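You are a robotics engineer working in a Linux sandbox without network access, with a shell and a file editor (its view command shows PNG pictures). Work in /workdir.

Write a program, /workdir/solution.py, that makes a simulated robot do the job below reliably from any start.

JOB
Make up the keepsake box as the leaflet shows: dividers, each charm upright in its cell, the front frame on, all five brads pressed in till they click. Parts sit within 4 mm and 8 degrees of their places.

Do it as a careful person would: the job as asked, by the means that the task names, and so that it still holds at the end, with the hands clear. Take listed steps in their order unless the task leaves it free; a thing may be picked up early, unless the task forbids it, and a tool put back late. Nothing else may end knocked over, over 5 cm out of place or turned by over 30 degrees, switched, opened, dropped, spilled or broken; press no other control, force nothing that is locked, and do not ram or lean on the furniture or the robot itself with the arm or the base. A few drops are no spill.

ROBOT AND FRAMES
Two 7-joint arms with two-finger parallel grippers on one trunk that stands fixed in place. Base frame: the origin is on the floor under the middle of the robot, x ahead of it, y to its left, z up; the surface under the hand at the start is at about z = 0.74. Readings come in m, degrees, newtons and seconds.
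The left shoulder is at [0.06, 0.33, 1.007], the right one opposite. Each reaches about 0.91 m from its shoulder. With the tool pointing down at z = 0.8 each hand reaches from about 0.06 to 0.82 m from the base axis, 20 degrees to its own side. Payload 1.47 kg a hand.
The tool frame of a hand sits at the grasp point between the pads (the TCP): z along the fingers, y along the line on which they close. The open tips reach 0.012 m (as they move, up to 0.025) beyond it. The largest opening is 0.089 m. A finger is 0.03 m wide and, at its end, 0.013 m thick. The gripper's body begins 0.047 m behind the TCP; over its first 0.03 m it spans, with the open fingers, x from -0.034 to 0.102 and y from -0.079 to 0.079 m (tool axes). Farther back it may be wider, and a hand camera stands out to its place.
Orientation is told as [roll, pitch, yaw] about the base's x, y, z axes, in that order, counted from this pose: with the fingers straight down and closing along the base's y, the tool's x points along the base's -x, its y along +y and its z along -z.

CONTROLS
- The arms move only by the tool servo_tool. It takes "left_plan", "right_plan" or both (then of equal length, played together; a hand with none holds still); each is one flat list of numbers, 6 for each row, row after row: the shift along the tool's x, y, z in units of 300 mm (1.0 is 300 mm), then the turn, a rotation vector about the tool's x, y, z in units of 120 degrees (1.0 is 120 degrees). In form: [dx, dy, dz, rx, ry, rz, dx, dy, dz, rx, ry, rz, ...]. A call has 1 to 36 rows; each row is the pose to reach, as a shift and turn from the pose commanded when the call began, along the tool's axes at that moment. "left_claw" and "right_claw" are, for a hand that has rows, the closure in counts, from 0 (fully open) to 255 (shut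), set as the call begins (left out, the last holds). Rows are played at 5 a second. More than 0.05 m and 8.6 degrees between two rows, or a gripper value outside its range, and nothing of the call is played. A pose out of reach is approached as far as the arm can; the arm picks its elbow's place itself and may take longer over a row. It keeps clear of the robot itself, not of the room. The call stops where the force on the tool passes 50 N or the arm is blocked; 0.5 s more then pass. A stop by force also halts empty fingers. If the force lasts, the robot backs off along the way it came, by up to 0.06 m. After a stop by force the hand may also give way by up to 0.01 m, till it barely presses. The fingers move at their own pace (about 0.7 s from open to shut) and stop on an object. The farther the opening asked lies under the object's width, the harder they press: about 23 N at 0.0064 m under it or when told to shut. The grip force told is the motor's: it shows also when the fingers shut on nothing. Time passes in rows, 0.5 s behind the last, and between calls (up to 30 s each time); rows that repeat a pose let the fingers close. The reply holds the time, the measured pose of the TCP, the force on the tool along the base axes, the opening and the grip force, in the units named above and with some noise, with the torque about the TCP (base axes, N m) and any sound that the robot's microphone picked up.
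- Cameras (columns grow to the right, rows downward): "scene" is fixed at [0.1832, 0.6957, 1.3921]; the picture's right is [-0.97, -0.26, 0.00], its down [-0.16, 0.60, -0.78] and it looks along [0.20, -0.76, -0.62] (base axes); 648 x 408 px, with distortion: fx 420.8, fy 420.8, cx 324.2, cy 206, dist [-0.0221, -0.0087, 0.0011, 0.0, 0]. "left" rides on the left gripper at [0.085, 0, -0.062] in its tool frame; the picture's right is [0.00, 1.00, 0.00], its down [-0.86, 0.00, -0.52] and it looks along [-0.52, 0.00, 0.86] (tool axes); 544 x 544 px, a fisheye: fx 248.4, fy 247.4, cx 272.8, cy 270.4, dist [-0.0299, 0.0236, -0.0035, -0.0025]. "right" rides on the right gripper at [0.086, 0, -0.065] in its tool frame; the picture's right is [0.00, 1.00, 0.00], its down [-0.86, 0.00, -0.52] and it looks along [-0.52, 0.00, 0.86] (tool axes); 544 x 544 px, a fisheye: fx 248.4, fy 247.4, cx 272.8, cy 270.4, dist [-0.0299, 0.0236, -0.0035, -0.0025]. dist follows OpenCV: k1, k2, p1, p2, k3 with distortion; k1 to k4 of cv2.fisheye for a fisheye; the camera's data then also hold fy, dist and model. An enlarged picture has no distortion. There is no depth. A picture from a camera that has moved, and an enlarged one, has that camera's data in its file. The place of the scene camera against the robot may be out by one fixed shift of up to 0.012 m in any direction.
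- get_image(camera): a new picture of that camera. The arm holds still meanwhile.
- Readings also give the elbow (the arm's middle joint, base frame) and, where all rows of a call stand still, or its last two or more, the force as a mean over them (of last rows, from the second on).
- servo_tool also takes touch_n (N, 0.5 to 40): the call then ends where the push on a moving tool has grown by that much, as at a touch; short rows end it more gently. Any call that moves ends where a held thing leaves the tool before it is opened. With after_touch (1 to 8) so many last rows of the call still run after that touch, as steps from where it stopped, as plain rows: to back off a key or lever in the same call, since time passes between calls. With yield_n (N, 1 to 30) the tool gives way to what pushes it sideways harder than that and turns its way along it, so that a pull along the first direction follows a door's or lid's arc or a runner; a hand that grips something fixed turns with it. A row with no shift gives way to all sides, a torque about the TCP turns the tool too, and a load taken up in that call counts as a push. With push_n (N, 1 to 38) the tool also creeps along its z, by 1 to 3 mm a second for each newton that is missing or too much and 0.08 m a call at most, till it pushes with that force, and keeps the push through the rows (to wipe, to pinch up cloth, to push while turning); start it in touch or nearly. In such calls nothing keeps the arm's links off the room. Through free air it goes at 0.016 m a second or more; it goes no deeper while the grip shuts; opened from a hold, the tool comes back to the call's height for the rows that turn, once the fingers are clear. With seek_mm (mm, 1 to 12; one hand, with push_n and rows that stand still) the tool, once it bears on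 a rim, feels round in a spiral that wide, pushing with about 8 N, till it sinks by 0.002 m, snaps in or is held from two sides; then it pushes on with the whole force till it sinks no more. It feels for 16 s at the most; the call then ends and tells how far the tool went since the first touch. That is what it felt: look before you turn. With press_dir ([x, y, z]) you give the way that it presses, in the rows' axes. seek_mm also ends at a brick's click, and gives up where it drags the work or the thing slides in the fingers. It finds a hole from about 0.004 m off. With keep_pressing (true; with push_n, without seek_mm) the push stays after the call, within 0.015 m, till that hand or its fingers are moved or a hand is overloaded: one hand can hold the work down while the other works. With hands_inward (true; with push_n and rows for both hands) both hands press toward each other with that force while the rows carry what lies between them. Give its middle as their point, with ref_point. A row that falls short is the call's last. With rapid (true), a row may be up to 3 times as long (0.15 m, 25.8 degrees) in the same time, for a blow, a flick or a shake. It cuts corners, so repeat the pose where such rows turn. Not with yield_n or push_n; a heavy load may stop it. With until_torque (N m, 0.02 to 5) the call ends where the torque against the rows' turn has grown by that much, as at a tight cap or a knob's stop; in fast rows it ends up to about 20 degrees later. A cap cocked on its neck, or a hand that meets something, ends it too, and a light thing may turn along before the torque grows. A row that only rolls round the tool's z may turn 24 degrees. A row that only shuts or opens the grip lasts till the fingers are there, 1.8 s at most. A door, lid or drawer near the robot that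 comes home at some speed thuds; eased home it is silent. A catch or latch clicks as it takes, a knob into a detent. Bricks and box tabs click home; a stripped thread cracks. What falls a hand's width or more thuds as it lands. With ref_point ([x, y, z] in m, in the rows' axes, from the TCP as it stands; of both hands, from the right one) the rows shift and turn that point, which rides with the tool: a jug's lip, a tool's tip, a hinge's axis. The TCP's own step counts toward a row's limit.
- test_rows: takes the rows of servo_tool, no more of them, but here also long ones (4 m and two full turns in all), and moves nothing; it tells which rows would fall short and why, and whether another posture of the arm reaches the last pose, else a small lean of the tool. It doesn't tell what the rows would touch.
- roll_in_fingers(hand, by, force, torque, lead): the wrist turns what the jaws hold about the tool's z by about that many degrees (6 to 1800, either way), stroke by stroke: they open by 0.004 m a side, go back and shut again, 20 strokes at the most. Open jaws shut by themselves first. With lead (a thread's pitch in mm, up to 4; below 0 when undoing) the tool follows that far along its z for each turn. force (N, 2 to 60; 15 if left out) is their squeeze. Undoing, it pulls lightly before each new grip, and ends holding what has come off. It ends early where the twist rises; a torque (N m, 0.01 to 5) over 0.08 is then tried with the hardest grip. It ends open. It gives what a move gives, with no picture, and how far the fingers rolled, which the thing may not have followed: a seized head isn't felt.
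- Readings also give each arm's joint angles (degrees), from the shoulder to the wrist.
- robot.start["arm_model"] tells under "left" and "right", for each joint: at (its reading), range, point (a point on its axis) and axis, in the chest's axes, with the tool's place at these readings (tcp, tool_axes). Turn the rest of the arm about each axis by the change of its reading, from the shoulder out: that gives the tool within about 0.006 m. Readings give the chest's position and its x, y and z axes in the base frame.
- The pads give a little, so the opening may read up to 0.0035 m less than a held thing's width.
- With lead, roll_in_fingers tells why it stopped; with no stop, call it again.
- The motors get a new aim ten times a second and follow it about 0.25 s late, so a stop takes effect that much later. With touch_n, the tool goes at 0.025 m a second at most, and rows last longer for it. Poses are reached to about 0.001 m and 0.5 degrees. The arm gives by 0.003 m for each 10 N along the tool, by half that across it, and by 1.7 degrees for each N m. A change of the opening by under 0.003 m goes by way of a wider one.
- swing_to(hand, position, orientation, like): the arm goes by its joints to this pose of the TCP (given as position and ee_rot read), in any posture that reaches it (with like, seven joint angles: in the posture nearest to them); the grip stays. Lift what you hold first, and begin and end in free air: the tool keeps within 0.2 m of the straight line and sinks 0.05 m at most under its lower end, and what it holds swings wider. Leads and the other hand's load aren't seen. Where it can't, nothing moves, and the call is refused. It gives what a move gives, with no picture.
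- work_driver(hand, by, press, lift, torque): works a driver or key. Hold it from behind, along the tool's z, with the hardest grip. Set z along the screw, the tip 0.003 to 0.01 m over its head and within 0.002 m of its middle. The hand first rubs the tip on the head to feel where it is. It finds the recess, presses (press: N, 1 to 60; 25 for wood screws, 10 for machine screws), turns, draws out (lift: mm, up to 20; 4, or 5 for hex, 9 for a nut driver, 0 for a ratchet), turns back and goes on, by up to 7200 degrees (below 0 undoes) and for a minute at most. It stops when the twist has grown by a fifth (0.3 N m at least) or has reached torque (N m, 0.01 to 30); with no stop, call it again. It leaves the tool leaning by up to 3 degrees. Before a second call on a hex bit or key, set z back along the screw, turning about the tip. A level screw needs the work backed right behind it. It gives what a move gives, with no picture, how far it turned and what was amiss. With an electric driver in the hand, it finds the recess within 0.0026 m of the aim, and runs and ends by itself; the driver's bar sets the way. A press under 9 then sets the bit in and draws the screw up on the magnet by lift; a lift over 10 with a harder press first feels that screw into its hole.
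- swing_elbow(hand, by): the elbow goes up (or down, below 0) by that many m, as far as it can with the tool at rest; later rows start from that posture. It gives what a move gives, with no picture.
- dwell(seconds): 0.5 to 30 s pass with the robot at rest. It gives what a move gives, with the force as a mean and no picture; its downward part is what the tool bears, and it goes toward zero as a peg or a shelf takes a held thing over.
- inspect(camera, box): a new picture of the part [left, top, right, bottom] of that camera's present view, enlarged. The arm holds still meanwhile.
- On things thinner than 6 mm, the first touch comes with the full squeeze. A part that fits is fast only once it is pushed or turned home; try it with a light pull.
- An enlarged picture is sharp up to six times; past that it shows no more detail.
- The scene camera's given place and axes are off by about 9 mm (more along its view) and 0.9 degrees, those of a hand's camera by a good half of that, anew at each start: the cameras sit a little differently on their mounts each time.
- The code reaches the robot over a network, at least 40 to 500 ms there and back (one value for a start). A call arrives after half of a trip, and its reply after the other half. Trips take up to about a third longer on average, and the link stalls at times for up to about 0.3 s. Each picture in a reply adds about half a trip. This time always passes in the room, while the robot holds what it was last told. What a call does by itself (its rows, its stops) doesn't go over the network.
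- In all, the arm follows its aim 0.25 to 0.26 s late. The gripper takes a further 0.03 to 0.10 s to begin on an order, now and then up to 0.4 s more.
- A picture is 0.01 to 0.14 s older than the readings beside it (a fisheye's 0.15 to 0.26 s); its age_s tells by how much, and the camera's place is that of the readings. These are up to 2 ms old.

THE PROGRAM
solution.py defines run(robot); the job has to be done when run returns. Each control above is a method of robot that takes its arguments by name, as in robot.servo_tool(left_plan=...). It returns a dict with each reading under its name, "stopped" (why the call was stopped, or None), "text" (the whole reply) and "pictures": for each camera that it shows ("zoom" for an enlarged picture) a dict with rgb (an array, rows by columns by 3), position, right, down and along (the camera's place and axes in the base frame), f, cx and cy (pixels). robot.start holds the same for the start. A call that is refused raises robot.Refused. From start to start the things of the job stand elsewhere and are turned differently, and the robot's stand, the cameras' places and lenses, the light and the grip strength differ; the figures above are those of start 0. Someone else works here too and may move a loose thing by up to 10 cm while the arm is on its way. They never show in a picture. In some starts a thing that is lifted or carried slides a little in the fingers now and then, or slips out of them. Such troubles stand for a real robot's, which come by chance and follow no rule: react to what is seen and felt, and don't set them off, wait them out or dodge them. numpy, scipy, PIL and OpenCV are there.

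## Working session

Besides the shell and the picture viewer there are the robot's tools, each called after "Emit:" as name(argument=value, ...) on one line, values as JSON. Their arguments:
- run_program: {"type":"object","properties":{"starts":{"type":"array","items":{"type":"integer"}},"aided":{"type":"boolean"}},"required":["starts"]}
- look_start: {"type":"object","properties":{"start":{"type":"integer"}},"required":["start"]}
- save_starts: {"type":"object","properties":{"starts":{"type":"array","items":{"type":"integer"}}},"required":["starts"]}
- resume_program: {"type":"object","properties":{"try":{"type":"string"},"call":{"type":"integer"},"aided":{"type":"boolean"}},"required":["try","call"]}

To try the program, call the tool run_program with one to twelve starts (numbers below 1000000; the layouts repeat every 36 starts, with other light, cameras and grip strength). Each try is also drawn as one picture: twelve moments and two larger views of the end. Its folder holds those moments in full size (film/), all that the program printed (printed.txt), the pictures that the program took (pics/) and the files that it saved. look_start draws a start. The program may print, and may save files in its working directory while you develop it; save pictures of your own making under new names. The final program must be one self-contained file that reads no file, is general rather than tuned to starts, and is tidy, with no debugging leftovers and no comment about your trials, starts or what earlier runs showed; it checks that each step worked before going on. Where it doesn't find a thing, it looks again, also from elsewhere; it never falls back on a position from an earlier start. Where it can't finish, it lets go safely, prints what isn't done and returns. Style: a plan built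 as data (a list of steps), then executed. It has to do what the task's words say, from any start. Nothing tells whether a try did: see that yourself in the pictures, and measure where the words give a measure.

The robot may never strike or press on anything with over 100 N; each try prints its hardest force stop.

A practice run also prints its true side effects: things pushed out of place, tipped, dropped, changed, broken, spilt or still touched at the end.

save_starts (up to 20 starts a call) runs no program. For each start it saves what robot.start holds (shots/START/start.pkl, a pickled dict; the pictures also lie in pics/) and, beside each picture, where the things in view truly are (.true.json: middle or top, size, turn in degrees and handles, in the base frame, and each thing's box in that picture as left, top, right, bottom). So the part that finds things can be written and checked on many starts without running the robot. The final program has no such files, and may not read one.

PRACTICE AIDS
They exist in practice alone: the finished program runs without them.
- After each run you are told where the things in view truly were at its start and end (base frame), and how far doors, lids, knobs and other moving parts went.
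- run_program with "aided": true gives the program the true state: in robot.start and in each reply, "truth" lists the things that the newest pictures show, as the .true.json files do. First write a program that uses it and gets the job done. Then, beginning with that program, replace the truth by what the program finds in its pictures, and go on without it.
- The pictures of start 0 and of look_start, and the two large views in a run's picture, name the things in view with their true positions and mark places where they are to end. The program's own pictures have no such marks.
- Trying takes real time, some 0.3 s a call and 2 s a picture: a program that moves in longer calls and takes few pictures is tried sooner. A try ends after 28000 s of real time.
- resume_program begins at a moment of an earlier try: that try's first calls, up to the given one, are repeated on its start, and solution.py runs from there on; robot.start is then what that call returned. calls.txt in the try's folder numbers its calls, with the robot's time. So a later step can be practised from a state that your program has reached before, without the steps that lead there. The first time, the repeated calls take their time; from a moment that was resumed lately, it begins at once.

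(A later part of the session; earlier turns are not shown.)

```bash
cd /workdir; cat src/j_handling.py
```

```text
# ----------------------------------------------------------------------------------------------------------- handling

TOUCH = 4.0
MEETING = (-0.1, 0, 0.07)


def way_in(tool, width, obstacles):
    """The poses on the way down to a tool pose: the hover, and one from which the fingers slide in freely."""
    def room(way):
        sliding = [pose(way * distance) @ tool for distance in np.linspace(5, 30, 6) * MM]
        return clearance(sliding, finger_balls(width), obstacles, 2 * MM).min()

    across = tool[:3, 1]
    near = pose(0.03 * max([unit(UP - across[2] * across), -tool[:3, 2]], key=room)) @ tool
    return raised(near, HOVER - near[2, 3] + tool[2, 3]), near


def draw_back(hand, hover, near):
    hand.play(hand.rows_to(near, 0.008) + hand.rows_to(hover, 0.015, near) + [hover])


def feel_along(hand, poses, pace=0.004):
    """Goes through the poses slowly, till it has felt a touch twice. Gives how far the tool is from the last one."""
    rows = [row for start, end in zip([hand.aim, *poses], poses) for row in hand.rows_to(end, pace, start)]
    if hand.play(rows + rows[-1:], touch_n=TOUCH)["stopped"]:
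        nearest = np.argmin([gap(row, hand.aim)[0] for row in rows])
        hand.play(rows[nearest + 1:] + rows[-1:], touch_n=TOUCH)
    return gap(hand.tool, poses[-1])[0]


def press(hand, depth, force):
    """Presses straight down, by that depth at most."""
    hand.play(hand.rows_to(raised(hand.aim, -depth), 1 * MM), touch_n=force)


def downward(hand):
    return (hand.tool[:3, :3].T @ -UP).tolist()


def close_on(hand, part, tool, place, width):
    """Shuts the fingers, which were sent to that tool pose, on a part at that place. Gives whether they hold it."""
    hand.grip(0)
    if abs(hand.opening - width) > min(3 * MM, width / 2):
        hand.grip(width + PICK_PLAY)
        return False
    held = inverse(hand.tool) @ place
    hand.load = Load(part, shift(y=inverse(tool)[1] @ place[:, 3] - held[1, 3]) @ held, width)
    return True


def pick(bench, part, move):
    """Takes the part up. Gives False, with the part left lying, if a last look shows it somewhere else."""
    hand, wider = move.hand, move.width + PICK_PLAY
    hover = way_in(move.pick, wider, bench.ground())[0]
    bench.send(hand, hover)
    hand.grip(wider, rows=1)
    view = hand.look_closely(part.shape.surroundings(part.place, 0.012))
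    fit = fit_edges(part.kind, [view.behind(bench.ground(part))], part.place, (1.5, 1.5, 0.5), (0.7, 0.7, 2))
    if fit.agreement < LIKELY or gap(fit.place, part.place)[0] > 3 * MM:
        before = part.place
        bench.review(part)
        if part.place is None or not part.shape.sits(part.place, before):
            return False
        bench.send(hand, hover)
        fit = Fit(before, 1.0)
    tool, part.place = fit.place @ inverse(part.place) @ move.pick, fit.place
    hover, near = way_in(tool, wider, bench.ground())
    if feel_along(hand, [hover, near, tool], pace=0.005) > 2.5 * MM:
        hand.glide(hover, 0.015)
        for neighbour in bench.others():
            if np.linalg.norm(neighbour.middle - part.middle) < 0.06 + neighbour.shape.radius and not neighbour.seated:
                bench.review(neighbour)
        raise Trouble(f"the fingers met something on their way to the {part.kind.name}")
    if not close_on(hand, part, tool, part.place, move.width):
        draw_back(hand, hover, near)
        bench.review(part)
        raise Trouble(f"the fingers did not close on the {part.kind.name}")
    part.lose()
    hand.glide(raised(hand.aim, HOVER), 0.008)
    return True


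def measure_hold(hand, wide=None):
    """Looks at how the part sits in the fingers, in which it may have slid down and turned a little."""
    load, tool = hand.load, hand.tool
    before, pads = tool @ load.held, apply(tool, (0, 0, tip_reach(load.width) - 6 * MM))
    views = [hand.look_closely(load.part.shape.surroundings(before, 8 * MM))] + [wide] * (wide is not None)
    across = tool[:3, 1]
    down = unit(across[2] * across - UP)
    axes = np.column_stack([np.cross(across, down), across, down])

    def fit(slide, angle, shifts, turns):
        guess = pose(pads + slide * MM * down) @ nudge([0, 0, 0, *np.radians(angle) * across]) @ pose(-pads) @ before
        return fit_edges(load.part.kind, views, guess, shifts, turns, axes=axes)

    def merit(option):
        moved = np.abs((apply(option.place @ inverse(before), pads) - pads) @ axes) / MM
        return option.agreement - moved @ (0.04, 0.04, 0.012) - 0.012 * gap(option.place, before)[1]

    options = [fit(0, 0, (1, 0.4, 0.7), (1, 2, 1))]
    if options[0].agreement < SURE:
        options += [fit(slide, angle, (1.5, 0.4, 3), (1, 4, 1)) for slide in (0, 4, 8) for angle in (0, -8, 8)]
    best = max(options, key=merit)
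    if best.agreement > 0.45:
        load.held = inverse(tool) @ best.place


def hand_over(bench, move, goal):
    """Has the other hand take the held part over in the air. Gives the move that this hand is to go on with."""
    giver, taker = move.hand, bench.partner(move.hand)
    part = giver.load.part
    bench.send(giver, move.goal @ inverse(giver.load.held))
    measure_hold(giver, giver.look())
    place, bulk = giver.tool @ giver.load.held, hand_bulk(giver.tool, giver.opening)
    onward = choose_move([taker], part.shape, part.shape.pinches, place, goal, bench.ground(), at_start=bulk)
    if onward is None:
        raise Trouble(f"the {taker.name} hand cannot take the {part.kind.name} over")
    bench.move(taker, onward.pick @ shift(z=-HOVER))
    taker.grip(onward.width + 1.5 * PICK_PLAY, rows=1)
    view = taker.look_closely(part.shape.surroundings(place, 0.012)).behind(bulk)
    fit = fit_edges(part.kind, [view, giver.look().behind(taker.bulk())], place, 1.5, 2)
    seen = fit.place if fit.agreement > LIKELY else place
    tool = seen @ inverse(place) @ onward.pick
    taken = feel_along(taker, [tool @ shift(z=-0.03), tool]) < 2.5 * MM and close_on(taker, part, tool, seen, onward.width)
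    leaving = giver if taken else taker
    leaving.load, bench.active = None, bench.partner(leaving)
    leaving.grip(leaving.opening + 1.5 * PICK_PLAY)
    leaving.glide(leaving.aim @ shift(z=-HOVER), 0.01)
    if not taken:
        raise Trouble(f"the {taker.name} hand did not get hold of the {part.kind.name}")
    return onward


def release_pose(load, goal, obstacles):
    """The tool pose that has the part at its goal, or as little above it as the fingers need."""
    lifts = np.arange(0, load.part.shape.drop + 2.1 * MM, 1 * MM)
    tools = np.array([raised(goal, lift) @ inverse(load.held) for lift in lifts])
    room = np.minimum(clearance(tools, finger_balls(load.width, PUT_PLAY), obstacles, 0.2 * MM),
                      clearance(tools, body_balls(load.width + PUT_PLAY), obstacles) + 3 * MM)
    best = (room - lifts / 20).argmax()
    if room[best] < -2 * MM:
        raise Trouble(f"the fingers have no room to put the {load.part.kind.name} down")
    return tools[best]


def let_go(bench, hand, place):
    """Opens the fingers on a part that is at about that place, and draws them back."""
    load, hand.load = hand.load, None
    load.part.place = place
    hand.grip(load.width + PUT_PLAY)
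    draw_back(hand, *way_in(hand.aim, load.width + PUT_PLAY, bench.ground()))


def line_up(bench, hand, seat):
    """Brings the held part over its seat, by a look at both. Gives the tool pose at which it is in."""
    load, shape = hand.load, hand.load.part.shape
    for _ in range(3):
        bench.send(hand, raised(bench.box @ seat, HOVER) @ inverse(load.held))
        wide = hand.look()
        measure_hold(hand, wide if shape.radius > 0.05 else None)
        if bench.box_in_place(wide, shape.blocks(hand.tool @ load.held)):
            return release_pose(load, bench.box @ seat, bench.ground())
        bench.find_box(hand)
    raise Trouble("the box does not stay in place")


def wiggle(hand):
    """Rubs the held part round in small circles, lightly pressed down, so that it drops into a place it nearly fits."""
    middle = pose(apply(hand.aim @ hand.load.held, hand.load.part.shape.middle))
    rubs = [shift(*(0.6 + row / 18) * MM * np.array([np.cos(row), np.sin(row)])) @ turn("z", 0.7 * np.sin(0.7 * row))
            for row in range(18)]
    hand.play([middle @ rub @ inverse(middle) @ hand.aim for rub in rubs] + [hand.aim], push_n=3, press_dir=downward(hand))


def seek(hand):
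    hand.play([hand.aim] * 5, push_n=8, seek_mm=2.5, press_dir=downward(hand))


def insert(bench, hand, seat):
    """Lowers the held part into its seat, feeling for the way in if it comes to bear too high."""
    part = hand.load.part
    for _ in range(3):
        tool = line_up(bench, hand, seat)
        feel_along(hand, [raised(tool, HOVER - 0.01), raised(tool, 0.026)], pace=0.005)
        hand.aim = between(hand.aim, hand.tool, 0.5)
        feel_along(hand, [raised(tool, min(0.023, hand.aim[2, 3] - tool[2, 3])), tool], pace=0.002)
        for remedy in (wiggle, seek, None):
            if part.clicked or hand.tool[2, 3] < tool[2, 3] + part.shape.slack:
                return
            if remedy:
                remedy(hand)
                feel_along(hand, [raised(hand.aim, min(0, tool[2, 3] - hand.aim[2, 3]))], pace=0.002)
        hand.glide(raised(tool, HOVER), 0.01)
    raise Trouble(f"the {part.kind.name} does not go into its place")


def set_down(bench, hand, place):
    """Puts the held part on the mat at that place."""
    load = hand.load
    bench.send(hand, raised(place, HOVER) @ inverse(load.held))
    measure_hold(hand)
    tool = release_pose(load, place, bench.ground())
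    feel_along(hand, [raised(tool, HOVER - 0.01), tool])
    let_go(bench, hand, place)
    bench.review(load.part)


def set_fingertips(bench, part, point, way=np.zeros(3)):
    """Brings a hand's shut fingertips just over a point of the part, with room to go along the way. Gives the hand."""
    attitudes, obstacles = ATTITUDES[slant(ATTITUDES) < 30], bench.ground(part)
    asides = np.array([(0, 0), *itertools.product((-10, 0, 10), (-9, 9))]) * MM
    tools = np.array([pose(point) @ attitude @ shift(x, y, -tip_reach(0)) for attitude in attitudes for x, y in asides])
    costs = slant(tools) / 7 + 300 * np.tile(np.linalg.norm(asides, axis=1), len(attitudes))
    for moved in (tools, pose(way) @ tools):
        room = np.minimum(clearance(moved, finger_balls(0), obstacles, 3 * MM),
                          clearance(moved, body_balls(0), obstacles, 5 * MM) - 2 * MM)
        costs = np.where(room > 0.5 * MM, costs - 400 * room, np.inf)
    options = []
    for hand, index in itertools.product(bench.hands, np.argsort(costs)[:60]):
        joints, margin = hand.arm.solve([raised(tools[index], HOVER), tools[index], pose(way) @ tools[index]])
        if np.isfinite(costs[index]) and margin.min() > 3:
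            effort = np.abs(joints[0] - hand.joints).max() + (hand is not bench.active)
            options.append((costs[index] + effort, hand, tools[index]))
    if not options:
        raise Trouble(f"the fingertips cannot be set on the {part.kind.name}")
    _, hand, tool = min(options, key=lambda option: option[0])
    bench.send(hand, raised(tool, HOVER))
    hand.grip(0)
    feel_along(hand, [raised(tool, 0.007)], pace=0.005)
    return hand


def press_home(bench, part):
    """Presses on a brad's head with the shut fingertips till it clicks."""
    hand = set_fingertips(bench, part, apply(part.place, (0, 0, 10 * MM)))
    above = hand.aim
    for force in (8, 16, 26):
        press(hand, 0.014, force)
        hand.glide(above)
        if part.clicked:
            break
    hand.glide(raised(above, HOVER), 0.015)


def drag(bench, part):
    """Draws a part that cannot be gripped where it lies toward free room, with the shut fingertips pressed on it."""
    outline = apply(part.place, part.shape.outline)
    top = outline[outline[:, 2] > outline[:, 2].max() - 0.7 * MM].mean(axis=0)
    way = choose_drag(bench.hands, part.shape, part.place, bench.ground(part))
    hand = set_fingertips(bench, part, top, way)
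    part.lose()
    press(hand, 0.012, 1.5)
    hand.play(hand.rows_to(pose(1.15 * way) @ hand.aim, 0.003), push_n=2.5, press_dir=downward(hand))
    hand.glide(raised(hand.aim, HOVER), 0.01)


def free_hands(bench):
    """After a mishap: lifts the hands off the table, and puts down what they still hold."""
    for hand in bench.hands:
        load = hand.load
        if load is not None and hand.opening < load.width / 2:
            load.part.last_seen, hand.load = hand.tool[:3, 3], None
            hand.grip(load.width, rows=1)
        if bench.home is not None:
            lifts = np.arange(0, 0.1, 0.01)
            room = clearance([raised(hand.aim, lift) for lift in lifts], hand.balls(), bench.airspace(), 0.01)
            if room[0] < 0.005:
                hand.glide(raised(hand.aim, lifts[room.argmax()]), 0.01)
    for hand in bench.hands:
        if hand.load is not None:
            put_aside(bench, hand)


def put_aside(bench, hand):
    """Sets the held part down on a free spot, turned as little as may be, or else as it hangs in the hand."""
    load, part = hand.load, hand.load.part
    now = hand.tool @ load.held
    places = [stage @ spin for stage in bench.stages(part) for spin in part.shape.spins]
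    places.sort(key=lambda place: slant(place @ inverse(load.held)) + gap(place, now)[1] / 10)
    places += [part.shape.resting(turn("z", yaw) @ pose(rotation=now[:3, :3]), spot + lift * UP)
               for lift in (0, 0.01) for spot in bench.free_spots(part) for yaw in (0, 90, -90, 180)]
    for place in places:
        tool = place @ inverse(load.held)
        if slant(tool) < 68 and (hand.arm.solve([tool, raised(tool, HOVER)])[1] > 3).all():
            try:
                release_pose(load, place, bench.ground())
            except Trouble:
                continue
            return set_down(bench, hand, place)
    feel_along(hand, [raised(hand.aim, -0.2)])
    let_go(bench, hand, hand.tool @ load.held)
    bench.review(part)
```

```bash
cd /workdir; cat src/k_job.py; cat dev/trace.py dev/chaos.py dev/lg.sh dev/show.py dev/resume.py
```

```text
# ------------------------------------------------------------------------------------------------------------ the job

@dataclass(eq=False)
class Step:
    """One step of the plan: what it is called, what does it and, for a part, its kind and its pose in the box."""
    name: str
    action: callable
    kind: Kind = None
    seat: np.ndarray = None


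def find_the_box(bench, step):
    if bench.box is None:
        bench.sight_box()
    for hand in reversed(bench.hands):
        bench.calibrate(hand)


def find_the_parts(bench, step):
    bench.search(bench.parts)


def part_for(bench, step):
    """The part that this step has begun with, or else the handiest spare one of its kind."""
    spare = [part for part in bench.parts if part.kind is step.kind and part.step in (None, step)]
    part = min(spare, key=lambda part: (part.step is None, part.place is None, part.place is None or (
        round(lean(part.place) / 45), np.linalg.norm(part.middle - apply(bench.box, step.seat[:3, 3])))))
    part.step = step
    return part


def is_home(bench, part, views):
    """Whether the part is in its seat, by these views or else by a closer look, which also tells where it is."""
    goal, ground = bench.box @ part.step.seat, bench.ground(part)
    fit = refine(part.kind, [view.behind(ground) for view in views], goal, ground) if views else Fit(goal, 0.0)
    part.place = fit.place if fit.agreement > LIKELY else goal
    if fit.agreement <= LIKELY or not part.shape.sits(fit.place, goal):
        bench.review(part)
    if part is bench.frame and part.place is not None:
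        under = part.place @ inverse(part.step.seat)
        distance, angle = gap(under, bench.box)
        if distance < 0.015 and angle < 10 and part.shape.sits(part.place, bench.level(under) @ part.step.seat):
            bench.move_box(under)
            goal = bench.box @ part.step.seat
    part.seated = part.place is not None and part.shape.sits(part.place, goal)
    if part.seated:
        part.place = goal
    return part.seated


def next_move(bench, part, goal):
    """The next carry that brings the part nearer to its goal, or None."""
    shape, obstacles = part.shape, bench.ground(part)
    habits = [0.3 * (hand is not bench.active) for hand in bench.hands]
    moves = [choose_move(bench.hands, shape, shape.pinches, part.place, goal, obstacles, partial(bench.stages, part), habits)]
    if moves[0] is None or moves[0].cost > 9:
        moves.append(choose_passing(bench.hands, shape, part.place, goal, obstacles, apply(bench.home, MEETING)))
    return min(filter(None, moves), key=lambda move: move.cost, default=None)


def carry(bench, part):
    """Takes the part into its seat, or one stage nearer to it. Gives whether it has come to its seat."""
    bench.search([part])
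    if part.place is None:
        raise Trouble(f"the {part.kind.name} is nowhere to be seen")
    goal = bench.box @ part.step.seat
    if part.shape.sits(part.place, goal) and not part.stuck:
        return True
    move = next_move(bench, part, goal)
    if move is None:
        before = part.place
        bench.review(part)
        if part.place is not None and part.shape.sits(part.place, before):
            drag(bench, part)
        return False
    if not pick(bench, part, move):
        return False
    part.stuck = False
    if move.passes:
        move = hand_over(bench, move, goal)
    if not move.final:
        set_down(bench, move.hand, move.goal)
        return False
    seat = inverse(bench.box) @ move.goal
    insert(bench, move.hand, seat)
    if part.kind.clicks and not part.clicked:
        press(move.hand, 0.006, 14)
    let_go(bench, move.hand, bench.box @ seat)
    return True


def install(bench, step):
    part = part_for(bench, step)
    for hand in bench.hands:
        hand.sounds = part.sounds
    if not any(carry(bench, part) for _ in range(4)):
        raise Trouble(f"the {part.kind.name} has not come to its place")
    hand, views = bench.active, []
    if part is not bench.frame and not bench.box_in_place(hand.look(), []):
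        bench.find_box(hand)
    elif part.shape.radius < 0.05:
        views.append(hand.look_closely(part.shape.surroundings(part.place, 0.01)))
    if not is_home(bench, part, views):
        raise Trouble(f"the {part.kind.name} does not sit right")
    if part.kind.clicks and not part.clicked:
        press_home(bench, part)
        part.stuck = not part.clicked
        if part.stuck:
            raise Trouble(f"the {part.kind.name} has not clicked")


def look_over(bench, step):
    """Checks all that has been put in; what is amiss goes back on the list."""
    views = []
    for _ in range(2):
        hand = bench.view_from(apply(bench.box, (0, 0, BOX_TOP)), 0.25, [view.tool for view in views])
        views.append(hand.look_closely(apply(bench.box, BOX_HOLES * (1.25, 1.25, 1))))
    if not bench.box_in_place(views[-1], []):
        bench.find_box(hand)
        raise Trouble("the box has been moved")
    amiss = [part for part in bench.parts if part.seated and not is_home(bench, part, views)]
    if amiss:
        bench.done -= {part.step for part in amiss}
        raise Trouble("out of place: " + ", ".join(part.kind.name for part in amiss))


def clear_the_hands(bench, step):
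    for hand in sorted(bench.hands, key=lambda hand: hand is not bench.active):
        bench.park(hand)


def in_box(x, y, z, yaw=0):
    return shift(x, y, z) @ turn("z", yaw)


PLAN = [
    Step("find the box", find_the_box),
    Step("find the parts", find_the_parts),
    *(Step(f"{name} long divider", install, LONG_DIVIDER, in_box(side * CELL_PITCH[0] / 2, 0, BOX_FLOOR))
      for name, side in (("far", 1), ("near", -1))),
    *(Step(f"{name} short divider", install, SHORT_DIVIDER, in_box(0, side * CELL_PITCH[1] / 2, BOX_FLOOR))
      for name, side in (("left", 1), ("right", -1))),
    *(Step(kind.name, install, kind, in_box(*CELL_PITCH * (1 - index // 3, 1 - index % 3), BOX_FLOOR))
      for index, kind in enumerate(CHARMS)),
    Step("check the dividers and charms", look_over),
    Step("front frame", install, FRONT_FRAME, in_box(0, 0, FRAME_SEAT)),
    Step("flower brad", install, FLOWER_BRAD, in_box(*HOLES[0], BRAD_SEAT, yaw=30)),
    *(Step(f"{name} brad", install, BRASS_BRAD, in_box(*hole, BRAD_SEAT))
      for name, hole in zip(("far left", "far right", "near left", "near right"), HOLES[1:])),
    Step("check the whole box", look_over),
    Step("clear the hands", clear_the_hands),
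]
TRIES = 10


def run(robot):
    bench = Bench(robot)
    tries = dict.fromkeys(PLAN, 0)
    while (step := next((step for step in PLAN if step not in bench.done), None)) and tries[step] < TRIES:
        tries[step] += 1
        try:
            step.action(bench, step)
            bench.done.add(step)
        except Trouble as trouble:
            print(f"{step.name}: {trouble}")
            for _ in range(3):
                try:
                    free_hands(bench)
                    break
                except Trouble as further:
                    print(f"{step.name}: {further}")
    if step:
        print("Not done: " + ", ".join(step.name for step in PLAN if step not in bench.done))


# ---- dev overlay: logging
import pickle, time, builtins, functools, traceback
np.set_printoptions(precision=4, suppress=True, linewidth=200)
_log = open('log.txt', 'w', buffering=1); _S = dict(depth=0, n=0, calls=0, bench=None)
def log(*a):
    b = _S['bench']; t = b.hands[0].readings['time'] if b else 0
    builtins.print(f"{t:6.1f} c{_S['calls']:<4d}" + ' ' * _S['depth'], *a, file=_log)
def print(*a): log('!!PRINT', *a)
def rel(p):
    b = _S['bench']
    if p is None: return 'None'
    e = inverse(b.box) @ p if b.box is not None else p
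    return '(%.1f %.1f %.1f h%.1f l%.1f)' % (*(e[:3, 3] * 1000), heading(e), lean(e))
def wrap(f, before=None, after=None):
    @functools.wraps(f)
    def g(*a, **k):
        if before: log(f.__name__, before(*a, **k))
        _S['depth'] += 1; t0 = time.process_time()
        try: r = f(*a, **k)
        finally: _S['depth'] -= 1
        if after: log('=' + f.__name__, after(r, *a, **k), 'cpu %.1f' % (time.process_time() - t0))
        return r
    return g
_call = Hand.call
def call(self, control, **k):
    r = _call(self, control, **k); _S['calls'] += 1
    extra = [l for l in r['text'].split('\n') if l.startswith(('heard', 'the '))]
    if r['stopped'] or extra or 'touch_n' in k or 'push_n' in k:
        log('  >', self.name[0], control, {x: k[x] for x in k if x in ('touch_n', 'push_n', 'seek_mm')}, 'tool', rel(self.tool @ TOOL_DOWN), 'w %.1f' % (self.opening * 1000), 'F', self.read('ft_force'), (r['stopped'] or '').replace('the force on the tool changed by as much as was asked','TOUCH').split(';')[0][11:90], extra)
    return r
Hand.call = call
_view_of = Hand.view_of
def view_of(self, picture):
    v = _view_of(self, picture)
    if picture is not self.lens:
        _S['n'] += 1; v.n = _S['n']; b = _S['bench']
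        p = {k: x for k, x in picture.items() if k != 'rgb'}
        pickle.dump(dict(picture=p, jpg=cv2.imencode('.png', v.rgb)[1], tool=v.tool, mount=v.mount, white=v.white, opening=self.opening, hand=self.name, box=b.box, home=b.home,
                         load=self.load and (b.parts.index(self.load.part), self.load.held, self.load.width), parts=[q.place for q in b.parts], seated=[q.seated for q in b.parts]), open('v%03d.pkl' % v.n, 'wb'))
    return v
Hand.view_of = view_of
_init = Bench.__init__
def init(self, robot):
    st = _S.get('resume')
    if st:
        class R: pass
        r = R(); r.start = st['start']; _init(self, r); self.hands[0].readings.update({k: v for k, v in robot.start.items() if k != 'pictures'})
        self.box, self.home, self.done = st['box'], st['home'], {PLAN[i] for i in st['done']}
        self.active = None if st['active'] is None else self.hands[st['active']]
        for h, d in zip(self.hands, st['hands']): h.__dict__.update(d); h.robot = robot
        for p, d in zip(self.parts, st['parts']): p.__dict__.update(d); p.step = d['step'] and PLAN[d['step']]
        _S['calls'], _S['n'], _S['start'] = st['calls'], st['n'], st['start']
    else:
        _init(self, robot)
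        _S['start'] = dict(robot.start, pictures={k: dict(p, rgb=np.zeros((p['rgb'].shape[0], p['rgb'].shape[1], 3), np.uint8)) for k, p in robot.start['pictures'].items() if k != 'scene'})
        for p in _S['start']['pictures'].values(): p['rgb'] = np.broadcast_to(np.zeros((1, 1, 1), np.uint8), p['rgb'].shape)[:, :, :1].copy()
    _S['bench'] = self
Bench.__init__ = init
Bench.calibrate = wrap(Bench.calibrate, None, lambda r, s, h: f'{h.name} box {s.box[:3,3]} {heading(s.box):.2f} mount {h.mount[:3,3]*1000} white {h.white}')
Bench.fit = wrap(Bench.fit, None, lambda r, s, p, vs, *a: f'{p.kind.name} v{[v.n for v in vs]} q {r.agreement:.2f} {rel(r.place)}')
Bench.sweep = wrap(Bench.sweep, lambda s, h, p, m, keen: f'{h.name} {rel(pose(p))} keen {keen} v{_S["n"]+1}', lambda r, *a: [p.kind.name for p in r])
Bench.move_box = wrap(Bench.move_box, lambda s, b: rel(b))
Bench.find_box = wrap(Bench.find_box, lambda *a: '')
Bench.box_in_place = wrap(Bench.box_in_place, None, lambda r, s, v, b: f'v{v.n} {r}')
_cand = candidate
def candidate(kind, *a):
    r = _cand(kind, *a)
    if r[0] > 0.17: log('cand', kind.name, '%.2f' % r[0], rel(pose(r[1])))
    return r
spot_box = wrap(spot_box, None, lambda r, *a: '%.2f' % r[1])
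fit_holes = wrap(fit_holes, None, lambda r, v, f, *a, **k: f'{len(f)} {rel(r[0])} mis {r[1]*1000:.2f}')
fit_mount = wrap(fit_mount, None, lambda r, s, *a, **k: f'{[len(f) for _, f in s]} mis {r[2]*1000:.2f}')
next_move = wrap(next_move, None, lambda m, *a: m and f'{m.hand.name} cost {m.cost:.1f}{" PASS" * m.passes} w {m.width*1000:.0f} slant {slant(m.pick):.0f}->{slant(m.goal@inverse(m.held)):.0f} final {m.final} goal {rel(m.goal)} tip {apply(inverse(m.held),[0,0,tip_reach(m.width)])*1000}')
pick = wrap(pick, lambda b, p, m: f'{p.kind.name} {rel(p.place)}', lambda r, b, p, m: f'{r} w {m.hand.opening*1000:.1f}')
_fe = fit_edges
def fit_edges(*a, **k):
    r = _fe(*a, **k); _S['last'] = r
    import sys
    if sys._getframe(1).f_code.co_name in ('pick', 'hand_over'): log('hoverfit v%d q %.2f' % (_S['n'], r.agreement), rel(r.place))
    if sys._getframe(1).f_code.co_name == 'fit' and 'axes' in k: _S.setdefault('qs', []).append(float(round(r.agreement, 2)))
    return r
_mh = measure_hold
def measure_hold(hand, *a):
    h0 = hand.load.held; _S['qs'] = []; _mh(hand, *a); m = hand.load.part.shape.middle
    log('hold v%s' % _S['n'], 'q', _S['qs'], 'moved', ((apply(hand.load.held, m) - apply(h0, m)) * 1000).round(1), Rotation.from_matrix(hand.load.held[:3, :3] @ h0[:3, :3].T).as_rotvec(degrees=True).round(1))
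release_pose = wrap(release_pose, None, lambda r, l, g, o: 'tool ' + rel(r @ TOOL_DOWN) + ' lift %.0f' % (((r @ l.held)[2, 3] - g[2, 3]) * 1000))
_rf = refine
def refine(*a):
    import sys
    r = _rf(*a)
    if sys._getframe(1).f_code.co_name == 'is_home': log('homefit', a[0].name, 'v%d q %.2f' % (_S['n'], r.agreement), rel(r.place))
    return r
for _n in ('set_down', 'press_home', 'free_hands', 'put_aside', 'let_go', 'hand_over', 'drag'): globals()[_n] = wrap(globals()[_n], lambda *a: '')
def _dump(b, s):
    st = dict(start=_S['start'], box=b.box, home=b.home, active=b.active and b.hands.index(b.active), done=[PLAN.index(x) for x in b.done],
              hands=[dict(mount=h.mount, white=h.white, aim=h.aim, claw=h.claw) for h in b.hands], calls=_S['calls'], n=_S['n'],
              parts=[dict(place=p.place, last_seen=p.last_seen, step=p.step and PLAN.index(p.step), seated=p.seated, stuck=p.stuck, sounds=p.sounds) for p in b.parts])
    pickle.dump(st, open('s%04d.pkl' % _S['calls'], 'wb'))
    return '#### ' + s.name
for _s in PLAN: _s.action = wrap(_s.action, _dump)
_run = run
def run(robot):
    try: _run(robot)
    except BaseException: log('!!CRASH', traceback.format_exc()); raise
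    log('!!END cpu %.0f pictures %d done %d/%d' % (time.process_time(), _S['n'], len(_S['bench'].done), len(PLAN)))

# ---- dev overlay: practice drops
CHAOS = dict(p={}, seed=0, when=(1.5, 9), most=1)
_play, _close = Hand.play, close_on
def close_on(hand, part, *a):
    r = _close(hand, part, *a)
    if 'rng' not in _S: _S['rng'] = np.random.default_rng([CHAOS['seed'], int(abs(_S['start']['left_position'][0]) * 1e4), int(abs(_S['start']['right_position'][1]) * 1e4)]); _S['drops'] = {}
    p = max([v for k, v in CHAOS['p'].items() if k in part.kind.name] + [0])
    _S['due'] = None
    if r and _S['drops'].get(id(part), 0) < CHAOS['most'] and _S['rng'].random() < p: _S['due'] = hand.readings['time'] + _S['rng'].uniform(*CHAOS['when'])
    return r
def play(self, poses, **k):
    due = _S.get('due')
    if due and self.load is not None and not k and self.readings['time'] + 0.2 * len(poses) + 0.5 > due:
        n = int(np.clip((due - self.readings['time']) / 0.2, 0, len(poses) - 1)); load = self.load; _S['due'] = None
        _S['drops'][id(load.part)] = _S['drops'].get(id(load.part), 0) + 1
        if n: _play(self, poses[:n])
        log('!!DROP', load.part.kind.name, rel(self.tool @ load.held))
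        self.load = None; self.set_opening(load.width + 0.012); _play(self, (poses[n:] + poses[-1:] * 2)[:2]); self.set_opening(0); self.load = load
        return _play(self, [self.aim] * 3)
    return _play(self, poses, **k)
Hand.play = play
#!/bin/bash
# lg.sh RUN 'step name' count [skip]
awk -v a="$2" -v b="$3" -v s="${4:-0}" '$0~"#### "a{f=1} f{n++} f&&n>s&&n<=b+s' /workdir/runs/$1/log.txt | sed -e 's/q \[\([0-9.]*\),.*, \([0-9.]*\)\] moved/q [\1 .. ] moved/' -e 's/servo_tool //' -e 's/ cpu [0-9.]*//' -e 's/ (right hand)//; s/ (left hand)//' -e "s/'touch_n': /t/; s/'push_n': /p/; s/'seek_mm': /s/" -e 's/^ *\([0-9]*\)\.[0-9] c[0-9]* */\1 /' | grep -v -E '=fit_holes|=box_in_place v[0-9]* True|let_go|free_hands' | cut -c1-150
# show.py RUN n n n ... : contact sheet of the logged views (no heavy imports)
import sys,glob,pickle,cv2,numpy as np
run=sys.argv[1]; ims=[]
for n in sys.argv[2:]:
    if n.startswith('r'): run=n[1:]; continue
    d=pickle.load(open(glob.glob(f'/workdir/runs/{run}*/v{int(n):03d}.pkl')[0],'rb')) ; im=cv2.imdecode(d['jpg'],1)[::-1,::-1,::-1].copy()
    im=cv2.resize(im,(400,400),interpolation=cv2.INTER_AREA); cv2.putText(im,n,(4,22),0,0.7,(0,0,255),2); ims.append(im)
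c=min(4,len(ims)); ims+=[ims[0]*0]*(-len(ims)%c)
cv2.imwrite('/workdir/view/a.png',np.vstack([np.hstack(ims[i:i+c]) for i in range(0,len(ims),c)]))
# resume.py RUN CALL -> /tmp/resume.py overlay
import sys,glob,base64,zlib
b=open(glob.glob(f'/workdir/runs/{sys.argv[1]}*/s{int(sys.argv[2]):04d}.pkl')[0],'rb').read()
open('/tmp/resume.py','w').write(f"\nimport base64, zlib\n_S['resume'] = pickle.loads(zlib.decompress(base64.b64decode({base64.b64encode(zlib.compress(b))!r})))\n")
```

```bash
cd /workdir; ls runs/018_start18 | grep -v -E '^[vs][0-9]+.pkl' ; awk '/#### near left brad/{f=1} f' runs/018_start18/log.txt | sed -e 's/servo_tool //' -e 's/ cpu [0-9.]*//' | cut -c1-170 | head -110
```

```text
calls.txt
film
film.png
log.txt
pics
printed.txt
solution.py
1267.9 c601  install #### near left brad
1267.9 c601   =next_move left cost 2.4 w 18 slant 0->0 final True goal (-82.0 94.0 34.0 h-75.0 l0.0) tip [0.  0.  1.5]
1267.9 c601   pick brass brad (-163.1 334.0 21.2 h0.6 l0.0)
1283.0 c607    hoverfit v189 q 0.89 (-163.1 334.2 21.2 h0.6 l0.0)
1287.2 c608      > l {'touch_n': 4.0} tool (-164.8 334.3 46.5 h75.3 l0.4) w 26.5 F [0.3, -0.2, -0.8]  []
1292.0 c610   =pick True w 17.9
1294.9 c611   !!DROP brass brad (-84.0 94.0 88.6 h-75.2 l0.5)
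1298.0 c613  !!PRINT near left brad: the brass brad slipped out of the fingers
1298.0 c613  free_hands 
1299.2 c614  install #### near left brad
1302.1 c616   sweep left (-83.1 93.6 0.0 h1.0 l0.0) keen False v190
1302.1 c617   =sweep []
1307.2 c619   sweep left (-83.1 93.6 0.0 h1.0 l0.0) keen True v191
1307.2 c620    cand brass brad 0.83 (-89.1 55.2 7.8 h1.0 l0.0)
1307.2 c621    =fit brass brad v[192] q 0.87 (-88.5 47.3 41.6 h11.0 l176.1)
1307.2 c621   =sweep ['brass brad']
1317.7 c627   =fit brass brad v[193, 194] q 0.82 (-88.4 46.1 45.2 h-172.0 l179.2)
1317.7 c627   =next_move left cost 13.5 w 18 slant 59->30 final False goal (3.8 179.4 9.0 h91.0 l90.0) tip [-4.4541  4.4541 -3.4103]
1317.7 c627   pick brass brad (-88.4 46.1 45.2 h-172.0 l179.2)
1335.0 c631    hoverfit v195 q 0.64 (-88.0 46.4 45.2 h-171.5 l179.2)
1339.6 c632      > l {'touch_n': 4.0} tool (-77.2 57.8 61.5 h45.3 l59.4) w 26.7 F [-0.1, -0.6, -0.1]  []
1343.7 c634   =pick True w 18.0
1343.7 c634   set_down 
1351.0 c637    hold v196 q [0.67, 0.85, 0.66, 0.97, 0.69, 0.55, 0.45, 0.41, 0.4, 0.38] moved [-0.3  0.1 -0.3] [-0.   7.9 -0. ]
1351.0 c637    =release_pose tool (16.4 192.6 29.9 h-133.7 l37.9) lift 7
1355.5 c638      > l {'touch_n': 4.0} tool (15.9 192.3 30.6 h-133.7 l37.7) w 17.5 F [0.1, 0.1, 0.7]  []
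1355.5 c638    let_go 
1368.0 c646    =fit brass brad v[197, 198] q 0.80 (-8.2 167.3 11.0 h44.7 l180.0)
1368.0 c646   =next_move left cost 13.7 w 18 slant 60->30 final False goal (3.8 179.4 9.0 h106.0 l90.0) tip [-3.1495  5.4551 -3.4103]
1368.0 c646   pick brass brad (-8.2 167.3 11.0 h44.7 l180.0)
1385.9 c650    hoverfit v199 q 0.61 (-8.1 167.5 11.0 h-0.2 l180.0)
1390.2 c651      > l {'touch_n': 4.0} tool (-0.9 181.5 27.4 h61.2 l60.1) w 27.0 F [-0.1, 1.2, -0.4]  []
1394.6 c653   =pick True w 17.7
1394.6 c653   set_down 
1401.6 c656    hold v200 q [0.71, 0.8, 0.65, 0.96, 0.68, 0.55, 0.47, 0.45, 0.41, 0.37] moved [-0.4  0.1 -0.3] [-0.   7.8 -0. ]
1401.6 c656    =release_pose tool (16.9 193.1 29.4 h-134.2 l37.7) lift 7
1406.1 c657      > l {'touch_n': 4.0} tool (16.2 192.5 30.1 h-134.2 l37.5) w 17.7 F [0.8, -0.9, 0.1]  []
1406.1 c657    let_go 
1418.5 c665    =fit brass brad v[201, 202] q 0.83 (3.3 179.8 9.0 h104.8 l90.0)
1418.5 c665   =next_move right cost 7.3 w 18 slant 45->45 final True goal (-82.0 94.0 34.0 h-150.0 l0.0) tip [ 3.0052 -5.2052 -3.6317]
1418.5 c665   pick brass brad (3.3 179.8 9.0 h104.8 l90.0)
1438.7 c671    hoverfit v203 q 0.89 (3.1 179.9 9.0 h104.7 l90.0)
1443.1 c672      > r {'touch_n': 4.0} tool (-8.0 170.7 33.2 h-134.9 l45.1) w 26.6 F [-0.7, 0.4, -0.5]  []
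1447.2 c674   =pick True w 17.5
1453.0 c678   hold v205 q [0.9] moved [0.1 0.1 0.1] [-0.1 -0.3  0.1]
1453.0 c678   =box_in_place v204 False
1453.0 c678   find_box 
1463.8 c684    =fit front frame v[206, 207] q 0.65 (-0.8 0.1 16.4 h0.0 l0.0)
1463.8 c684    move_box (-0.8 0.1 -0.6 h0.0 l0.0)
1484.8 c688   hold v209 q [0.9] moved [0. 0. 0.] [-0.  -0.2  0. ]
1484.8 c688   =box_in_place v208 False
1484.8 c688   find_box 
1495.8 c694    =fit front frame v[210, 211] q 0.67 (-0.4 0.3 16.4 h0.0 l0.0)
1495.8 c694    move_box (-0.4 0.3 -0.6 h0.0 l0.0)
1518.0 c698   hold v213 q [0.86] moved [0.4 0.  0.4] [-0.   0.1  0. ]
1518.0 c698   =box_in_place v212 False
1518.0 c698   find_box 
1528.9 c704    =fit front frame v[214, 215] q 0.68 (0.2 -0.2 16.9 h-0.1 l0.0)
1528.9 c704    move_box (0.2 -0.2 -0.1 h-0.1 l0.0)
1528.9 c704  !!PRINT near left brad: the box does not stay in place
1528.9 c704  free_hands 
1528.9 c704   put_aside 
1528.9 c704    =release_pose tool (28.1 -191.4 33.1 h-43.4 l45.6) lift 0
1528.9 c704    set_down 
1551.7 c707     hold v216 q [0.85] moved [1.1 0.1 1.2] [-0.  -0.5  0. ]
1551.7 c707     =release_pose tool (29.4 -192.7 32.9 h-43.3 l46.1) lift 0
1556.3 c708       > r {'touch_n': 4.0} tool (30.3 -192.1 33.1 h-43.0 l45.8) w 17.0 F [0.0, 0.0, 0.2]  []
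1556.3 c708     let_go 
1568.8 c716     =fit brass brad v[217, 218] q 0.83 (17.4 -179.9 9.0 h-163.9 l90.0)
1568.8 c716  install #### near left brad
1568.8 c716   =next_move right cost 7.0 w 18 slant 45->45 final True goal (-82.0 94.0 34.0 h-150.0 l0.0) tip [ 3.0052 -5.2052 -3.6317]
1568.8 c716   pick brass brad (17.4 -179.9 9.0 h-163.9 l90.0)
1584.6 c720    hoverfit v219 q 0.88 (17.8 -180.0 9.0 h-164.1 l90.0)
1589.0 c721      > r {'touch_n': 4.0} tool (28.3 -189.8 33.1 h-44.1 l44.9) w 26.2 F [-0.1, 0.9, -0.1]  []
1593.1 c723   =pick True w 17.4
1598.4 c727   hold v221 q [0.88] moved [-0.   0.1 -0.1] [-0.  -0.3  0. ]
1598.4 c727   =box_in_place v220 False
1598.4 c727   find_box 
1609.3 c733    =fit front frame v[222, 223] q 0.66 (-0.0 -0.0 16.2 h0.0 l0.0)
1609.3 c733    move_box (-0.0 -0.0 -0.8 h0.0 l0.0)
1630.0 c737   hold v225 q [0.88] moved [-0.  0. -0.] [-0.  -0.3  0. ]
1630.0 c737   =box_in_place v224 False
1630.0 c737   find_box 
1640.9 c743    =fit front frame v[226, 227] q 0.65 (-0.1 0.2 16.7 h-0.1 l0.0)
1640.9 c743    move_box (-0.1 0.2 -0.3 h-0.1 l0.0)
1660.5 c747   hold v229 q [0.58, 0.9, 0.74, 0.73, 0.87, 0.78, 0.67, 0.6, 0.62, 0.57] moved [ 1.2 -0.   1.2] [ 0.  -0.5 -0. ]
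1660.5 c747   =box_in_place v228 False
1660.5 c747   find_box 
1671.5 c753    =fit front frame v[230, 231] q 0.68 (-0.1 0.1 16.6 h0.1 l0.0)
1671.5 c753    move_box (-0.1 0.1 -0.4 h0.1 l0.0)
1671.5 c753  !!PRINT near left brad: the box does not stay in place
1671.5 c753  free_hands 
1671.5 c753   put_aside 
1671.5 c753    =release_pose tool (29.0 -192.2 32.8 h-43.9 l46.0) lift 0
1671.5 c753    set_down 
1693.2 c756     hold v232 q [0.88] moved [ 0. -0.  0.] [ 0.  0. -0.]
1693.2 c756     =release_pose tool (29.0 -192.2 32.8 h-44.0 l46.0) lift 0
1697.8 c757       > r {'touch_n': 4.0} tool (28.7 -192.2 32.9 h-44.0 l45.9) w 17.1 F [0.8, -0.9, 1.7]  []
1697.8 c757     let_go 
1711.6 c765     =fit brass brad v[233, 234] q 0.84 (16.8 -180.3 9.0 h-163.7 l90.0)
1711.6 c765  install #### near left brad
1711.6 c765   =next_move right cost 7.0 w 18 slant 45->45 final True goal (-82.0 94.0 34.0 h-150.0 l0.0) tip [ 3.0052 -5.2052 -3.6317]
1711.6 c765   pick brass brad (16.8 -180.3 9.0 h-163.7 l90.0)
1724.9 c769    hoverfit v235 q 0.85 (16.9 -180.6 9.0 h-163.7 l90.0)
1729.1 c770      > r {'touch_n': 4.0} tool (27.4 -190.8 33.3 h-43.6 l45.0) w 26.2 F [0.0, 1.0, 0.9]  []
1733.2 c772   =pick True w 17.4
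1738.6 c776   hold v237 q [0.9] moved [0.  0.1 0.1] [-0.  -0.3  0. ]
1738.6 c776   =box_in_place v236 False
1738.6 c776   find_box 
1749.3 c782    =fit front frame v[238, 239] q 0.65 (0.2 0.3 16.7 h0.1 l0.0)
```

```bash
cd /workdir; cat dev/load.py; python3 dev/show.py 018_start18 204 206 207 208 220 222 223 236
```

```text
import os; os.environ['OMP_NUM_THREADS']='1'
import glob,pickle,time,sys,json
exec(compile(''.join(open(f).read() for f in sorted(glob.glob('/workdir/src/[a-y]*_*.py'))),'ALL','exec'))
sys.path.insert(0,'/workdir/dev')
from sheet2 import truth,org
np.set_printoptions(precision=4,suppress=True,linewidth=170)
class Fake: pass
def rawview(path,mount=None,white=None):
    d=pickle.load(open(path,'rb')); p=d['picture']
    if mount is None: mount=inverse(d['tool'])@pose(p['position'],Rotation.from_matrix(np.array([p['right'],p['down'],p['along']]).T).as_matrix())@d['mount']
    v=View(p,d['tool'],mount,np.full(3,200.) if white is None else white,[b.moved(d['tool']) for b in hand_blocks(d['opening'])]); v.meta=d
    return v
def loadview(path):
    d,n=os.path.split(path); h='left' if n.startswith(('left','frame','strip','short','leaf')) else 'right'
    cal=pickle.load(open(f'{d}/{h}_calB.pk','rb'))
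    return rawview(path,cal['mount'],cal.get('white'))
DATA=sorted(glob.glob('/workdir/runs/01[12]_start*'),key=lambda d:int(d.split('start')[-1]))
def num(d): return int(d.split('start')[-1])
def truebox(s): o=org(truth(s)); return shift(0.438+o[0],0.005+o[1],0.749)
CH=['blue snowflake','yellow balloon','green bird','pink cat','red heart','cream birdcage','teal key','purple flower','orange camera']
def tpose(t,shape):
    R=turn('z',t['yaw']+90+(90 if shape is SHORT else 0))
    return pose(t['centre'])@R@pose(-shape.middle-(np.array([0,0,1*MM]) if len(shape.trimmings) else 0))
def overlay(kind,view,place,tag='',colour=(0,255,0)):
    im=view.rgb.copy()
    if place is not None:
        p,a,o,c=edge_marks(kind,view,place,1*MM)
        for q,oo,cc in zip(view.project(p),o,c):
            cv2.circle(im,tuple(np.round(q*8).astype(int).tolist()),9,colour if abs(oo)<0.5*MM and cc>.25 else (255,0,255),-1,cv2.LINE_AA,3)
    im=im[::-1,::-1].copy(); cv2.putText(im,tag,(4,26),0,0.9,(255,0,0),2); return im
def sheet(ims,cols=4,scale=0.7,out='/workdir/view/a.png'):
    ims=[cv2.resize(i,None,fx=scale,fy=scale,interpolation=cv2.INTER_AREA) for i in ims]
    ims+=[ims[0]*0]*(-len(ims)%cols)
    cv2.imwrite(out,np.vstack([np.hstack(ims[i:i+cols]) for i in range(0,len(ims),cols)])[...,::-1])

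def groundof(s): return furniture(truebox(s))+BOX.blocks(truebox(s))

def rv(run,n):
    d=pickle.load(open(glob.glob(f'/workdir/runs/{run}*/v{n:03d}.pkl')[0],'rb')); p=dict(d['picture'],rgb=cv2.imdecode(d['jpg'],1))
    v=View(p,d['tool'],d['mount'],d['white'],[b.moved(d['tool']) for b in hand_blocks(d['opening'])]); v.meta=d; v.n=n; return v
def benchof(v):
    b=Bench.__new__(Bench); b.parts=[Part(k,p,seated=s) for k,p,s in zip(KIT,v.meta['parts'],v.meta['seated'])]; b.box,b.home=v.meta['box'],v.meta['home']; b.frame=b.parts[0]; return b
def rel(v,p):
    e=inverse(v.meta['box'])@p; return '(%.1f %.1f %.1f h%.1f l%.1f)'%(*(e[:3,3]*1000),heading(e),lean(e))
def fullbench(run,n):
    """a bench with arms, as at view n"""
    v=rv(run,n); st=pickle.load(open(glob.glob(f'/workdir/runs/{run}*/s0000.pkl')[0],'rb')); r=Fake(); r.start=st['start']
    b=Bench(r); b.box,b.home=v.meta['box'],v.meta['home']; b.active=b.hands[v.meta['hand']=='right']
    for p,pl,s in zip(b.parts,v.meta['parts'],v.meta['seated']): p.place,p.seated=pl,s
    return v,b
```

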